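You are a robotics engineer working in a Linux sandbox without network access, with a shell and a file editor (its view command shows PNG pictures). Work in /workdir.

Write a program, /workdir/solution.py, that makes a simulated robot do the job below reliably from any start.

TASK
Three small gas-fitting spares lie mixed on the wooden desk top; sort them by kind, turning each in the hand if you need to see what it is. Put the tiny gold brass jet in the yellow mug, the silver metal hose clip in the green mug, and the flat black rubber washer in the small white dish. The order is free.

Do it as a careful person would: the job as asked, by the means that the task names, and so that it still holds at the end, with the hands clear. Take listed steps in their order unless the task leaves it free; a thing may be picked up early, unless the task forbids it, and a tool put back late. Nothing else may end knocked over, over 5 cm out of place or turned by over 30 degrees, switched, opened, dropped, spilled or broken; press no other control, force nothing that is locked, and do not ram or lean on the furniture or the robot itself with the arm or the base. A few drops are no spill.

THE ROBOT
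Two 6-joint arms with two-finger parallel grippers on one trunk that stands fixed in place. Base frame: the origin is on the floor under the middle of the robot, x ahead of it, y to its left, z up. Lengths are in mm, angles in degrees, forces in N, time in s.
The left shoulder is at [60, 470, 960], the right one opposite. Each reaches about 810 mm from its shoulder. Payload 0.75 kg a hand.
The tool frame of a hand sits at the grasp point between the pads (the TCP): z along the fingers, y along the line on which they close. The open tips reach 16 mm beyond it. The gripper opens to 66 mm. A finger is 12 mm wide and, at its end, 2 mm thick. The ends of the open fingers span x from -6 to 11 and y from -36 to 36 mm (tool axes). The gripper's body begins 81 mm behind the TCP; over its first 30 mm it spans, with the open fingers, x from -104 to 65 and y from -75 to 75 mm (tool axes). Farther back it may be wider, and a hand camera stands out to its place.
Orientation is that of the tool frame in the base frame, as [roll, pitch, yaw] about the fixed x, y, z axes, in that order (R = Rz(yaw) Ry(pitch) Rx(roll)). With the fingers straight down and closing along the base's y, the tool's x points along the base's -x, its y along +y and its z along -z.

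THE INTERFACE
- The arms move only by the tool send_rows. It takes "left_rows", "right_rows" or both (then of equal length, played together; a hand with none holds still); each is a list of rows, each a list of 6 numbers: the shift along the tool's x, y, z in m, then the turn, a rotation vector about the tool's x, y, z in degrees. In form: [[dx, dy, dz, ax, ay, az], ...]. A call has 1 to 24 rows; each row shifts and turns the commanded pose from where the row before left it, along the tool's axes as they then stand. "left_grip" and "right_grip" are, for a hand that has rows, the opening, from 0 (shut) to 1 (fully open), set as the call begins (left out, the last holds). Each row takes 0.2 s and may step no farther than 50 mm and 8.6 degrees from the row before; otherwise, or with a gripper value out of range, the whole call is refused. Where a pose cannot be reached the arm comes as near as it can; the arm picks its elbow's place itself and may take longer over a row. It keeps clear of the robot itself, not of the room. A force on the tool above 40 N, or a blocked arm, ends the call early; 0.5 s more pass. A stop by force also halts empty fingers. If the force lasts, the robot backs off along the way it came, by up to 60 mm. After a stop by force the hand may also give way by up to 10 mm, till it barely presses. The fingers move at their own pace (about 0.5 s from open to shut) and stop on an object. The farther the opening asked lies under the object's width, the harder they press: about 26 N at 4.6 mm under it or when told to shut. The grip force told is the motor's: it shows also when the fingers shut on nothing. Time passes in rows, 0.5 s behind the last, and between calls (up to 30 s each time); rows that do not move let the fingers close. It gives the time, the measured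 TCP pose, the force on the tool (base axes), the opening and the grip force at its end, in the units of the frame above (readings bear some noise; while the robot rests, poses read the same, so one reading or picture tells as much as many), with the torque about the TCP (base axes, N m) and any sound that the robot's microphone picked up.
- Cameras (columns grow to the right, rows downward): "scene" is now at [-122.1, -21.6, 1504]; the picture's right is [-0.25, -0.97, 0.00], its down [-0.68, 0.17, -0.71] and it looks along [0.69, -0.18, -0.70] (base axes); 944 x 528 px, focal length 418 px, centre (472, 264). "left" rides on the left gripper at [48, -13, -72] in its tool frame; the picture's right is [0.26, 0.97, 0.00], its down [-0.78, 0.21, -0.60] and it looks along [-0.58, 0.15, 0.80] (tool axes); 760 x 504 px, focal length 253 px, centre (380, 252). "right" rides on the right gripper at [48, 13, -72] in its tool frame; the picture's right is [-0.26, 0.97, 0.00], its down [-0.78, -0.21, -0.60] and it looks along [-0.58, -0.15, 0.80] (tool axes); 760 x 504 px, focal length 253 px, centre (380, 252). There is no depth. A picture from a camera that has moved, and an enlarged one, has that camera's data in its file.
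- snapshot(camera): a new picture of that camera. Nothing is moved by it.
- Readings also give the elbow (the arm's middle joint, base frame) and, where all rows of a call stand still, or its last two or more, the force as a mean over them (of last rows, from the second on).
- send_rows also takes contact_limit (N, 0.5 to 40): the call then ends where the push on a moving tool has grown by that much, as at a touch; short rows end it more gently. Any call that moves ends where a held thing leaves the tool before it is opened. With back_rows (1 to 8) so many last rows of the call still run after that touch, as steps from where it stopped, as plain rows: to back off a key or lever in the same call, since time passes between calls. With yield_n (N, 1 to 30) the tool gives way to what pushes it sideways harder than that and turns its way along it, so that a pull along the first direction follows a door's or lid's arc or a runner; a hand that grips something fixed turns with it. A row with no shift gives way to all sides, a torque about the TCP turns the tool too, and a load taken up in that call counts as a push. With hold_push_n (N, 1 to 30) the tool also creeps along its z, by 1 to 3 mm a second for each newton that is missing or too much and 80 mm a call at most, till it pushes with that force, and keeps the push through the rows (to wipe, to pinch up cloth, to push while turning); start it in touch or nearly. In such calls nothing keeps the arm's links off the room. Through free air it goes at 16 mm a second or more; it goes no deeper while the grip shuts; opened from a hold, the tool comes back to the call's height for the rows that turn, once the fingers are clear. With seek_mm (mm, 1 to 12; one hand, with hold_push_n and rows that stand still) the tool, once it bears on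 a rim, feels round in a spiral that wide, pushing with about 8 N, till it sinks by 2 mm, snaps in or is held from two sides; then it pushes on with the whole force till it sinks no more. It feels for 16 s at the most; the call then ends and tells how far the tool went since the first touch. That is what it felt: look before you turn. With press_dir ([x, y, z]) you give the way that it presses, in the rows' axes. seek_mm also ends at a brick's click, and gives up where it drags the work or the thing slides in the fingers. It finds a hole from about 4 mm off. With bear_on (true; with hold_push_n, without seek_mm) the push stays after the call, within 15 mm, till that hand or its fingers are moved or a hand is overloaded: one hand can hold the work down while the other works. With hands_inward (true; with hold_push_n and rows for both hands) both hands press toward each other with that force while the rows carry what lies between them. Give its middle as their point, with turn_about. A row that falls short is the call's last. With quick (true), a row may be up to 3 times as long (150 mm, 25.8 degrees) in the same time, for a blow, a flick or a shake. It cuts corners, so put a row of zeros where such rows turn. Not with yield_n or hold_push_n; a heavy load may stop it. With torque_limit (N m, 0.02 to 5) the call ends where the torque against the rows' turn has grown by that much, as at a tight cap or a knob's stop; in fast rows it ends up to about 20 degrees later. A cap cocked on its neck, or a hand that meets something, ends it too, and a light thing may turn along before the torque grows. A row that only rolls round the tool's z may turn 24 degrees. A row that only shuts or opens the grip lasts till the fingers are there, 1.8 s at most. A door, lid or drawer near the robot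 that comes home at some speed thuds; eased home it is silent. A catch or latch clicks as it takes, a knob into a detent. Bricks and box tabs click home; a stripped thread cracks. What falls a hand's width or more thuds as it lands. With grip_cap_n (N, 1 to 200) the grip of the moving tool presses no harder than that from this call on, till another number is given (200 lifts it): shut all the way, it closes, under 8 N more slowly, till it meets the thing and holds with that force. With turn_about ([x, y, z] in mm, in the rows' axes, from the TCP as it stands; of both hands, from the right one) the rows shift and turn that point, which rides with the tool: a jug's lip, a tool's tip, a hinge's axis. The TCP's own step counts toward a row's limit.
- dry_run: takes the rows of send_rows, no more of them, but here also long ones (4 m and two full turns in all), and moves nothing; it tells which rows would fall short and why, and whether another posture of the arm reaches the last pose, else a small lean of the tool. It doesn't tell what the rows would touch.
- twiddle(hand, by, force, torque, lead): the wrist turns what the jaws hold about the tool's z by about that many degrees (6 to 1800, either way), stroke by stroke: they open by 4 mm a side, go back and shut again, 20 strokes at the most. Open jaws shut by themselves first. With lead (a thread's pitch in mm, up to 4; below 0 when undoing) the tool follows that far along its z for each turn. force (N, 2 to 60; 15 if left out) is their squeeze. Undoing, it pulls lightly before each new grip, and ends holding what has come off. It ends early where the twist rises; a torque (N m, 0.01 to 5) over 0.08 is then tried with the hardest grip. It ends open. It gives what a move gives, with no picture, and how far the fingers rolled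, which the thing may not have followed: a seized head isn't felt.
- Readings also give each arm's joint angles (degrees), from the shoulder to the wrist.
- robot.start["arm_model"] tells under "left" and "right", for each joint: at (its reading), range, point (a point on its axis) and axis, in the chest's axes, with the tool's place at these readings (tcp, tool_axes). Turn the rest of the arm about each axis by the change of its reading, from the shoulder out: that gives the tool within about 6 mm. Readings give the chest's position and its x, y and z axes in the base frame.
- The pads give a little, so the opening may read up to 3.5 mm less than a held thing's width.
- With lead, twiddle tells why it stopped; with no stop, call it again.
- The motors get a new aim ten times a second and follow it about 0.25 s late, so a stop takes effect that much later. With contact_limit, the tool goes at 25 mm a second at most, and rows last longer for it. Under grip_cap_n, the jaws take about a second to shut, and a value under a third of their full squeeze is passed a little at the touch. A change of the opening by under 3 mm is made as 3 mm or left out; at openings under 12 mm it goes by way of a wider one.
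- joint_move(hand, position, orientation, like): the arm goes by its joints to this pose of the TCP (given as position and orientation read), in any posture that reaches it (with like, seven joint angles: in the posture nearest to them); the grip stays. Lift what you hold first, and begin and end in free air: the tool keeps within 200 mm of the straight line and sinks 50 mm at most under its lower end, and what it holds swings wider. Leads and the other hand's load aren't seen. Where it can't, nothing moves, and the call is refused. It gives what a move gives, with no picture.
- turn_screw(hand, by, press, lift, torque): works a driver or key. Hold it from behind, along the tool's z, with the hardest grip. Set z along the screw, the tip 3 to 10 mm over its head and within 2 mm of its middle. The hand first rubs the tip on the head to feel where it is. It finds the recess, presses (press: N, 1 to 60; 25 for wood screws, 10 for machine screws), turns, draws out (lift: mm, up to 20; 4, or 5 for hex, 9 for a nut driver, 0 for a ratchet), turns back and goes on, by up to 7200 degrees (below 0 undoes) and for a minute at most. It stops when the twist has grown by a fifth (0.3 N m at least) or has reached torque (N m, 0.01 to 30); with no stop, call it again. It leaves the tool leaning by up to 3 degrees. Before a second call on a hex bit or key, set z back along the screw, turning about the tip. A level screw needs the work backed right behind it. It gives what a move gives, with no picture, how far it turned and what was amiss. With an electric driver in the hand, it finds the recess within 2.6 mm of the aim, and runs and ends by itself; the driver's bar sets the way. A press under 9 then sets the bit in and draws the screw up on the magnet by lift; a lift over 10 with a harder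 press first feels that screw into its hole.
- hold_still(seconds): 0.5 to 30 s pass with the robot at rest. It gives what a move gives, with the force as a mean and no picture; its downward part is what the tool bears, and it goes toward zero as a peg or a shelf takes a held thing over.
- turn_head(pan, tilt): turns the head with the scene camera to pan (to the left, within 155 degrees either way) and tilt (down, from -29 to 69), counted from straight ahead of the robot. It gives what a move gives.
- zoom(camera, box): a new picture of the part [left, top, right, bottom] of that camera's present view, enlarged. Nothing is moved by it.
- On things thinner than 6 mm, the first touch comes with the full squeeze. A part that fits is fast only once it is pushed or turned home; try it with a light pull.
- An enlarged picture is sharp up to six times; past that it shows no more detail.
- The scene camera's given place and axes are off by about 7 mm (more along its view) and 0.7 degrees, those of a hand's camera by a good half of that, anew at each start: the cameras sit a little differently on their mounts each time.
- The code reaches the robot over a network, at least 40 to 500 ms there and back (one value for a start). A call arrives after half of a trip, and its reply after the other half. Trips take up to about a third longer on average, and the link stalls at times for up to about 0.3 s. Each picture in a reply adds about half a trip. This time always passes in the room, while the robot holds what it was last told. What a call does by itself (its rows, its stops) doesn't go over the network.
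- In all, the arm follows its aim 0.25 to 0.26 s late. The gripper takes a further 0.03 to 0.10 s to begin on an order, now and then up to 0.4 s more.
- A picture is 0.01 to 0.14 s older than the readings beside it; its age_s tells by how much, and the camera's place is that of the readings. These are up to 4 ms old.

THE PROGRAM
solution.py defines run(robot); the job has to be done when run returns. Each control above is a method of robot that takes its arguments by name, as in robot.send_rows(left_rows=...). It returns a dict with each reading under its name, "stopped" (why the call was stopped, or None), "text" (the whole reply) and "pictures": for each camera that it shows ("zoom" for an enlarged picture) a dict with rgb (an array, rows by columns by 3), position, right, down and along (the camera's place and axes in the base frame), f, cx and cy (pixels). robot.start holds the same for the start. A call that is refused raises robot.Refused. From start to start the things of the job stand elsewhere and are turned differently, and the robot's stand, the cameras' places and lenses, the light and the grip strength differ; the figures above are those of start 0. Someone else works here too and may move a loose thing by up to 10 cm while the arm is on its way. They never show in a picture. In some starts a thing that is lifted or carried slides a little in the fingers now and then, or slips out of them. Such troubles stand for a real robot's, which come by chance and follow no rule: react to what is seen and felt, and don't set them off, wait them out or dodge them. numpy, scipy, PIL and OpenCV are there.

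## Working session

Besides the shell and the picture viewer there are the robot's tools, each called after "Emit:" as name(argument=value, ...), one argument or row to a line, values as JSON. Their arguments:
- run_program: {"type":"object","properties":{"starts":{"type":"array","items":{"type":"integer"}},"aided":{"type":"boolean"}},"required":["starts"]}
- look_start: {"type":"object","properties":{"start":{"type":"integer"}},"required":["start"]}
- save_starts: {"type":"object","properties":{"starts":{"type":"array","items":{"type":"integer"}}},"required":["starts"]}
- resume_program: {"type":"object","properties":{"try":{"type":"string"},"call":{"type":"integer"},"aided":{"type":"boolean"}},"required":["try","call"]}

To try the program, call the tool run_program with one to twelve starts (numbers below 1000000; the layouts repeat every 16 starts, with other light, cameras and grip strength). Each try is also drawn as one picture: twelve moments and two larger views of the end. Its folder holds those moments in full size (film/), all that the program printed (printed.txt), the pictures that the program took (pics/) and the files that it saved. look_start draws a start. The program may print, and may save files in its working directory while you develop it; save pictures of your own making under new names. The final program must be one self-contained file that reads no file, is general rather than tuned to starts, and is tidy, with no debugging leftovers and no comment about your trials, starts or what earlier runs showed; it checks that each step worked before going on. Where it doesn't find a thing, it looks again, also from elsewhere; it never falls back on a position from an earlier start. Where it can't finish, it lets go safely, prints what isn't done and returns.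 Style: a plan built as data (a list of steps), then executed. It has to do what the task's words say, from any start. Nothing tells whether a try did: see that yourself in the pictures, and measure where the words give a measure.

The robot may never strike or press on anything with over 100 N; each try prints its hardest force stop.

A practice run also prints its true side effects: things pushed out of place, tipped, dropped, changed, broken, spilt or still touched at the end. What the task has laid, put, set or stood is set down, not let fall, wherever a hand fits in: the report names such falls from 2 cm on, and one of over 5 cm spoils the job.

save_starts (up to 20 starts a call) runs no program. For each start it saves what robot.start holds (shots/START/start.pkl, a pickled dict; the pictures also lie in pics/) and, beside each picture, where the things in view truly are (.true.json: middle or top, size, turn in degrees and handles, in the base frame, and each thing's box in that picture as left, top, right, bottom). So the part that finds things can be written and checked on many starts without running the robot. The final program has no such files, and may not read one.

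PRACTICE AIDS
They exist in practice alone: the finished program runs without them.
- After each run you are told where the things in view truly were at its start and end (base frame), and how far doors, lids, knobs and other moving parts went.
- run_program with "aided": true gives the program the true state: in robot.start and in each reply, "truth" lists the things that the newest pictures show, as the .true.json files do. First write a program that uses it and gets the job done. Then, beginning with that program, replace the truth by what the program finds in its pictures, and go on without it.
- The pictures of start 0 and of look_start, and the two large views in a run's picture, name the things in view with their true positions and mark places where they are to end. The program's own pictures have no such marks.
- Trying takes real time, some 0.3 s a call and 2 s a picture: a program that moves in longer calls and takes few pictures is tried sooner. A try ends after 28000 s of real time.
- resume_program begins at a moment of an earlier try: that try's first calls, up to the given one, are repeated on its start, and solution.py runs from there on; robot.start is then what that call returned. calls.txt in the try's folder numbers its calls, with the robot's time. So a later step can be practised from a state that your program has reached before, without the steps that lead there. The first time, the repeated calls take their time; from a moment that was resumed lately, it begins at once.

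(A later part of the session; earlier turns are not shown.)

Emit:
resume_program(
  try="041_start412",
  call=145,
  aided=true,
)

```text
start 412: the program ran to its end; ended at 255 s after 23 calls; force stops 0; side effects: none; picture: runs/044_start412/film.png
truly, at the start (base frame, mm): brass jet middle [514.0, -132.0, 806.0], turned -138.0 degrees; mug middle [608.0, -40.0, 847.0], turned 0.0 degrees; hose clip middle [451.0, -30.0, 804.0], turned -110.0 degrees; mug middle [636.0, -238.0, 847.0], turned -86.0 degrees; gas washer middle [422.0, 36.0, 801.0], turned 175.0 degrees; small dish middle [498.0, 73.0, 818.0], turned -97.0 degrees; calculator equals key middle [518.0, 201.0, 825.0], slid to -0.0 (shut 0.0, open 3.0); calculator zero key middle [516.0, 230.0, 825.0], slid to -0.0 (shut 0.0, open 3.0); gas receipt middle [530.0, -300.0, 800.0], its own corners [[469.0, -360.0, 800.0], [567.0, -378.0, 800.0], [591.0, -240.0, 800.0], [493.0, -222.0, 800.0]], 100% lying open; calculator plus key middle [549.0, 175.0, 825.0], slid to -0.0 (shut 0.0, open 3.0); calculator clear key middle [514.0, 259.0, 825.0], slid to -0.0 (shut 0.0, open 3.0); calculator nine key middle [547.0, 204.0, 825.0], slid to -0.0 (shut 0.0, open 3.0); calculator eight key middle [545.0, 232.0, 825.0], slid to -0.0 (shut 0.0, open 3.0); calculator minus key middle [578.0, 177.0, 825.0], slid to -0.0 (shut 0.0, open 3.0); calculator seven key middle [543.0, 261.0, 825.0], slid to -0.0 (shut 0.0, open 3.0); calculator six key middle [576.0, 206.0, 825.0], slid to -0.0 (shut 0.0, open 3.0)
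truly, at the end (base frame, mm): mug middle [608.0, -40.0, 847.0], turned 0.0 degrees; mug middle [636.0, -238.0, 847.0], turned -86.0 degrees; gas washer middle [585.0, 88.0, 805.0], turned -176.0 degrees; small dish middle [582.0, 90.0, 818.0], turned -98.0 degrees; calculator clear key middle [514.0, 259.0, 825.0], slid to -0.0 (shut 0.0, open 3.0); calculator zero key middle [516.0, 230.0, 825.0], slid to -0.0 (shut 0.0, open 3.0); calculator equals key middle [518.0, 201.0, 825.0], slid to -0.0 (shut 0.0, open 3.0); calculator seven key middle [543.0, 261.0, 825.0], slid to -0.0 (shut 0.0, open 3.0); calculator eight key middle [545.0, 232.0, 825.0], slid to -0.0 (shut 0.0, open 3.0); garlic roll middle [508.0, -491.0, 823.0]; gas receipt middle [530.0, -300.0, 800.0], its own corners [[469.0, -360.0, 800.0], [567.0, -378.0, 800.0], [591.0, -240.0, 800.0], [493.0, -222.0, 800.0]], 100% lying open; calculator nine key middle [547.0, 204.0, 825.0], slid to -0.0 (shut 0.0, open 3.0); calculator four key middle [571.0, 263.0, 825.0], slid to -0.0 (shut 0.0, open 3.0); calculator five key middle [574.0, 234.0, 825.0], slid to -0.0 (shut 0.0, open 3.0); calculator plus key middle [549.0, 175.0, 825.0], slid to -0.0 (shut 0.0, open 3.0); calculator six key middle [576.0, 206.0, 825.0], slid to -0.0 (shut 0.0, open 3.0)
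truly, parts that move: calculator equals key slides from 0 (shut) to 3 (open) mm: -0 at the start, -0 to -0 on the way, -0 at the end; calculator zero key slides from 0 (shut) to 3 (open) mm: -0 at the start, -0 to -0 on the way, -0 at the end; calculator plus key slides from 0 (shut) to 3 (open) mm: -0 at the start, -0 to -0 on the way, -0 at the end; calculator clear key slides from 0 (shut) to 3 (open) mm: -0 at the start, -0 to -0 on the way, -0 at the end; calculator nine key slides from 0 (shut) to 3 (open) mm: -0 at the start, -0 to -0 on the way, -0 at the end; calculator eight key slides from 0 (shut) to 3 (open) mm: -0 at the start, -0 to -0 on the way, -0 at the end; calculator minus key slides from 0 (shut) to 3 (open) mm: -0 at the start, -0 to -0 on the way, -0 at the end; calculator seven key slides from 0 (shut) to 3 (open) mm: -0 at the start, -0 to -0 on the way, -0 at the end
CHECK {'brass jet': [586.0, -18.0, 812.0], 'hose clip': [638.0, -215.0, 811.0]} yellow [595. -17. 800.] green [ 641. -194.  800.]
```

Emit:
resume_program(
  try="041_start413",
  call=152,
  aided=true,
)

```text
start 413: the program ran to its end; ended at 272 s after 24 calls; force stops 2, the hardest at 40 N; side effects: none; picture: runs/045_start413/film.png
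truly, at the start (base frame, mm): brass jet middle [501.0, -128.0, 806.0], turned -25.0 degrees; mug middle [608.0, -40.0, 847.0], turned 0.0 degrees; hose clip middle [430.0, -64.0, 804.0], turned 113.0 degrees; mug middle [598.0, -150.0, 847.0], turned 0.0 degrees; gas washer middle [519.0, -27.0, 801.0], turned 92.0 degrees; small dish middle [498.0, 70.0, 818.0], turned -168.0 degrees; gas receipt middle [530.0, -300.0, 800.0], its own corners [[469.0, -360.0, 800.0], [567.0, -378.0, 800.0], [591.0, -240.0, 800.0], [493.0, -222.0, 800.0]], 100% lying open; calculator equals key middle [518.0, 201.0, 825.0], slid to -0.0 (shut 0.0, open 3.0); calculator zero key middle [516.0, 230.0, 825.0], slid to -0.0 (shut 0.0, open 3.0); calculator plus key middle [549.0, 175.0, 825.0], slid to -0.0 (shut 0.0, open 3.0); calculator nine key middle [547.0, 204.0, 825.0], slid to -0.0 (shut 0.0, open 3.0); calculator clear key middle [514.0, 259.0, 825.0], slid to -0.0 (shut 0.0, open 3.0); calculator eight key middle [545.0, 232.0, 825.0], slid to -0.0 (shut 0.0, open 3.0); calculator minus key middle [578.0, 177.0, 825.0], slid to -0.0 (shut 0.0, open 3.0); calculator seven key middle [543.0, 261.0, 825.0], slid to -0.0 (shut 0.0, open 3.0); calculator six key middle [576.0, 206.0, 825.0], slid to -0.0 (shut 0.0, open 3.0)
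truly, at the end (base frame, mm): mug middle [608.0, -40.0, 847.0], turned 0.0 degrees; mug middle [598.0, -150.0, 847.0], turned 0.0 degrees; gas washer middle [498.0, 74.0, 805.0], turned 121.0 degrees; small dish middle [497.0, 70.0, 818.0], turned -168.0 degrees; calculator clear key middle [514.0, 259.0, 825.0], slid to -0.0 (shut 0.0, open 3.0); calculator zero key middle [516.0, 230.0, 825.0], slid to -0.0 (shut 0.0, open 3.0); calculator equals key middle [518.0, 201.0, 825.0], slid to -0.0 (shut 0.0, open 3.0); calculator seven key middle [543.0, 261.0, 825.0], slid to -0.0 (shut 0.0, open 3.0); calculator eight key middle [545.0, 232.0, 825.0], slid to -0.0 (shut 0.0, open 3.0); garlic roll middle [508.0, -491.0, 823.0]; gas receipt middle [530.0, -300.0, 800.0], its own corners [[469.0, -360.0, 800.0], [567.0, -378.0, 800.0], [591.0, -240.0, 800.0], [493.0, -222.0, 800.0]], 100% lying open; calculator nine key middle [547.0, 204.0, 825.0], slid to -0.0 (shut 0.0, open 3.0); calculator four key middle [571.0, 263.0, 825.0], slid to -0.0 (shut 0.0, open 3.0); calculator five key middle [574.0, 234.0, 825.0], slid to -0.0 (shut 0.0, open 3.0); calculator plus key middle [549.0, 175.0, 825.0], slid to -0.0 (shut 0.0, open 3.0); calculator six key middle [576.0, 206.0, 825.0], slid to -0.0 (shut 0.0, open 3.0)
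truly, parts that move: calculator equals key slides from 0 (shut) to 3 (open) mm: -0 at the start, -0 to -0 on the way, -0 at the end; calculator zero key slides from 0 (shut) to 3 (open) mm: -0 at the start, -0 to -0 on the way, -0 at the end; calculator plus key slides from 0 (shut) to 3 (open) mm: -0 at the start, -0 to -0 on the way, -0 at the end; calculator nine key slides from 0 (shut) to 3 (open) mm: -0 at the start, -0 to -0 on the way, -0 at the end; calculator clear key slides from 0 (shut) to 3 (open) mm: -0 at the start, -0 to -0 on the way, -0 at the end; calculator eight key slides from 0 (shut) to 3 (open) mm: -0 at the start, -0 to -0 on the way, -0 at the end; calculator minus key slides from 0 (shut) to 3 (open) mm: -0 at the start, -0 to -0 on the way, -0 at the end; calculator seven key slides from 0 (shut) to 3 (open) mm: -0 at the start, -0 to -0 on the way, -0 at the end
CHECK {'brass jet': [585.0, -38.0, 813.0], 'hose clip': [594.0, -142.0, 811.0]} yellow [581. -32. 800.] green [ 571. -141.  800.]
```

Emit:
resume_program(
  try="041_start414",
  call=146,
  aided=true,
)

```text
start 414: the program ran to its end; ended at 241 s after 22 calls; force stops 0; side effects: none; picture: runs/046_start414/film.png
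truly, at the start (base frame, mm): brass jet middle [464.0, -103.0, 806.0], turned 64.0 degrees; mug middle [623.0, -51.0, 847.0], turned -6.0 degrees; hose clip middle [533.0, -132.0, 804.0], turned -40.0 degrees; mug middle [648.0, -150.0, 847.0], turned 0.0 degrees; gas washer middle [507.0, 86.0, 801.0], turned -162.0 degrees; small dish middle [593.0, 67.0, 818.0], turned 72.0 degrees; calculator equals key middle [568.0, 202.0, 825.0], slid to -0.0 (shut 0.0, open 3.0); calculator zero key middle [566.0, 231.0, 825.0], slid to -0.0 (shut 0.0, open 3.0); gas receipt middle [580.0, -300.0, 800.0], its own corners [[519.0, -360.0, 800.0], [617.0, -378.0, 800.0], [641.0, -240.0, 800.0], [543.0, -222.0, 800.0]], 100% lying open; calculator clear key middle [564.0, 259.0, 825.0], slid to -0.0 (shut 0.0, open 3.0); calculator plus key middle [599.0, 175.0, 825.0], slid to -0.0 (shut 0.0, open 3.0); calculator nine key middle [597.0, 204.0, 825.0], slid to -0.0 (shut 0.0, open 3.0); calculator eight key middle [595.0, 233.0, 825.0], slid to -0.0 (shut 0.0, open 3.0); calculator seven key middle [593.0, 261.0, 825.0], slid to -0.0 (shut 0.0, open 3.0); calculator minus key middle [628.0, 177.0, 825.0], slid to -0.0 (shut 0.0, open 3.0)
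truly, at the end (base frame, mm): mug middle [623.0, -51.0, 847.0], turned -6.0 degrees; mug middle [648.0, -150.0, 847.0], turned 0.0 degrees; gas washer middle [595.0, 66.0, 805.0], turned -149.0 degrees; small dish middle [593.0, 67.0, 818.0], turned 72.0 degrees; calculator clear key middle [564.0, 259.0, 825.0], slid to -0.0 (shut 0.0, open 3.0); calculator zero key middle [566.0, 231.0, 825.0], slid to -0.0 (shut 0.0, open 3.0); calculator equals key middle [568.0, 202.0, 825.0], slid to -0.0 (shut 0.0, open 3.0); calculator seven key middle [593.0, 261.0, 825.0], slid to -0.0 (shut 0.0, open 3.0); calculator eight key middle [595.0, 233.0, 825.0], slid to -0.0 (shut 0.0, open 3.0); garlic roll middle [558.0, -491.0, 823.0]; gas receipt middle [580.0, -300.0, 800.0], its own corners [[519.0, -360.0, 800.0], [617.0, -378.0, 800.0], [641.0, -240.0, 800.0], [543.0, -222.0, 800.0]], 100% lying open; calculator nine key middle [597.0, 204.0, 825.0], slid to -0.0 (shut 0.0, open 3.0); calculator four key middle [621.0, 264.0, 825.0], slid to -0.0 (shut 0.0, open 3.0)
truly, parts that move: calculator equals key slides from 0 (shut) to 3 (open) mm: -0 at the start, -0 to -0 on the way, -0 at the end; calculator zero key slides from 0 (shut) to 3 (open) mm: -0 at the start, -0 to -0 on the way, -0 at the end; calculator clear key slides from 0 (shut) to 3 (open) mm: -0 at the start, -0 to -0 on the way, -0 at the end; calculator plus key slides from 0 (shut) to 3 (open) mm: -0 at the start, -0 to -0 on the way, -0 at the end; calculator nine key slides from 0 (shut) to 3 (open) mm: -0 at the start, -0 to -0 on the way, -0 at the end; calculator eight key slides from 0 (shut) to 3 (open) mm: -0 at the start, -0 to -0 on the way, -0 at the end; calculator seven key slides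 from 0 (shut) to 3 (open) mm: -0 at the start, -0 to -0 on the way, -0 at the end; calculator minus key slides from 0 (shut) to 3 (open) mm: -0 at the start, -0 to -0 on the way, -0 at the end
CHECK {'brass jet': [623.0, -66.0, 812.0], 'hose clip': [646.0, -140.0, 811.0]} yellow [590. -41. 800.] green [ 614. -139.  800.]
```

Emit:
resume_program(
  try="041_start415",
  call=156,
  aided=true,
)

```text
start 415: the program ran to its end; ended at 252 s after 22 calls; force stops 0; side effects: none; picture: runs/047_start415/film.png
truly, at the start (base frame, mm): brass jet middle [516.0, -231.0, 806.0], turned 132.0 degrees; mug middle [575.0, -93.0, 847.0], turned -4.0 degrees; hose clip middle [467.0, -246.0, 804.0], turned -41.0 degrees; mug middle [598.0, -200.0, 847.0], turned 0.0 degrees; gas washer middle [473.0, -76.0, 801.0], turned 75.0 degrees; small dish middle [545.0, 7.0, 818.0], turned 178.0 degrees; calculator equals key middle [518.0, 151.0, 825.0], slid to -0.0 (shut 0.0, open 3.0); calculator zero key middle [516.0, 180.0, 825.0], slid to -0.0 (shut 0.0, open 3.0); calculator plus key middle [549.0, 125.0, 825.0], slid to -0.0 (shut 0.0, open 3.0); calculator nine key middle [547.0, 154.0, 825.0], slid to -0.0 (shut 0.0, open 3.0); gas receipt middle [530.0, -350.0, 800.0], its own corners [[469.0, -410.0, 800.0], [567.0, -428.0, 800.0], [591.0, -290.0, 800.0], [493.0, -272.0, 800.0]], 100% lying open; calculator clear key middle [514.0, 209.0, 825.0], slid to -0.0 (shut 0.0, open 3.0); calculator eight key middle [545.0, 182.0, 825.0], slid to -0.0 (shut 0.0, open 3.0); calculator minus key middle [578.0, 127.0, 825.0], slid to -0.0 (shut 0.0, open 3.0); calculator six key middle [576.0, 156.0, 825.0], slid to -0.0 (shut 0.0, open 3.0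); calculator seven key middle [543.0, 211.0, 825.0], slid to -0.0 (shut 0.0, open 3.0)
truly, at the end (base frame, mm): mug middle [575.0, -93.0, 847.0], turned -4.0 degrees; mug middle [598.0, -200.0, 847.0], turned 0.0 degrees; gas washer middle [469.0, 38.0, 805.0], turned 115.0 degrees; small dish middle [470.0, 37.0, 818.0], turned 179.0 degrees; calculator clear key middle [514.0, 209.0, 825.0], slid to -0.0 (shut 0.0, open 3.0); calculator zero key middle [516.0, 180.0, 825.0], slid to -0.0 (shut 0.0, open 3.0); calculator seven key middle [543.0, 211.0, 825.0], slid to -0.0 (shut 0.0, open 3.0); gas receipt middle [530.0, -350.0, 800.0], its own corners [[469.0, -410.0, 800.0], [567.0, -428.0, 800.0], [591.0, -290.0, 800.0], [493.0, -272.0, 800.0]], 100% lying open; calculator equals key middle [518.0, 151.0, 825.0], slid to -0.0 (shut 0.0, open 3.0); calculator eight key middle [545.0, 182.0, 825.0], slid to -0.0 (shut 0.0, open 3.0); calculator four key middle [571.0, 213.0, 825.0], slid to -0.0 (shut 0.0, open 3.0); garlic roll middle [508.0, -541.0, 823.0]; calculator nine key middle [547.0, 154.0, 825.0], slid to -0.0 (shut 0.0, open 3.0); calculator five key middle [573.0, 184.0, 825.0], slid to -0.0 (shut 0.0, open 3.0); calculator plus key middle [549.0, 125.0, 825.0], slid to -0.0 (shut 0.0, open 3.0); calculator one key middle [600.0, 215.0, 825.0], slid to -0.0 (shut 0.0, open 3.0)
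truly, parts that move: calculator equals key slides from 0 (shut) to 3 (open) mm: -0 at the start, -0 to -0 on the way, -0 at the end; calculator zero key slides from 0 (shut) to 3 (open) mm: -0 at the start, -0 to -0 on the way, -0 at the end; calculator plus key slides from 0 (shut) to 3 (open) mm: -0 at the start, -0 to -0 on the way, -0 at the end; calculator nine key slides from 0 (shut) to 3 (open) mm: -0 at the start, -0 to -0 on the way, -0 at the end; calculator clear key slides from 0 (shut) to 3 (open) mm: -0 at the start, -0 to -0 on the way, -0 at the end; calculator eight key slides from 0 (shut) to 3 (open) mm: -0 at the start, -0 to -0 on the way, -0 at the end; calculator minus key slides from 0 (shut) to 3 (open) mm: -0 at the start, -0 to -0 on the way, -0 at the end; calculator six key slides from 0 (shut) to 3 (open) mm: -0 at the start, -0 to -0 on the way, -0 at the end
CHECK {'brass jet': [578.0, -92.0, 813.0], 'hose clip': [591.0, -196.0, 811.0]} yellow [566. -98. 800.] green [ 590. -204.  800.]
```

```bash
cd /workdir && cp dev/final_candidate.py solution.py && md5sum solution.py runs/041_start410/solution.py
```

```text
82404546ea81cfa0e4d3682904551bd9  solution.py
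82404546ea81cfa0e4d3682904551bd9  runs/041_start410/solution.py
```

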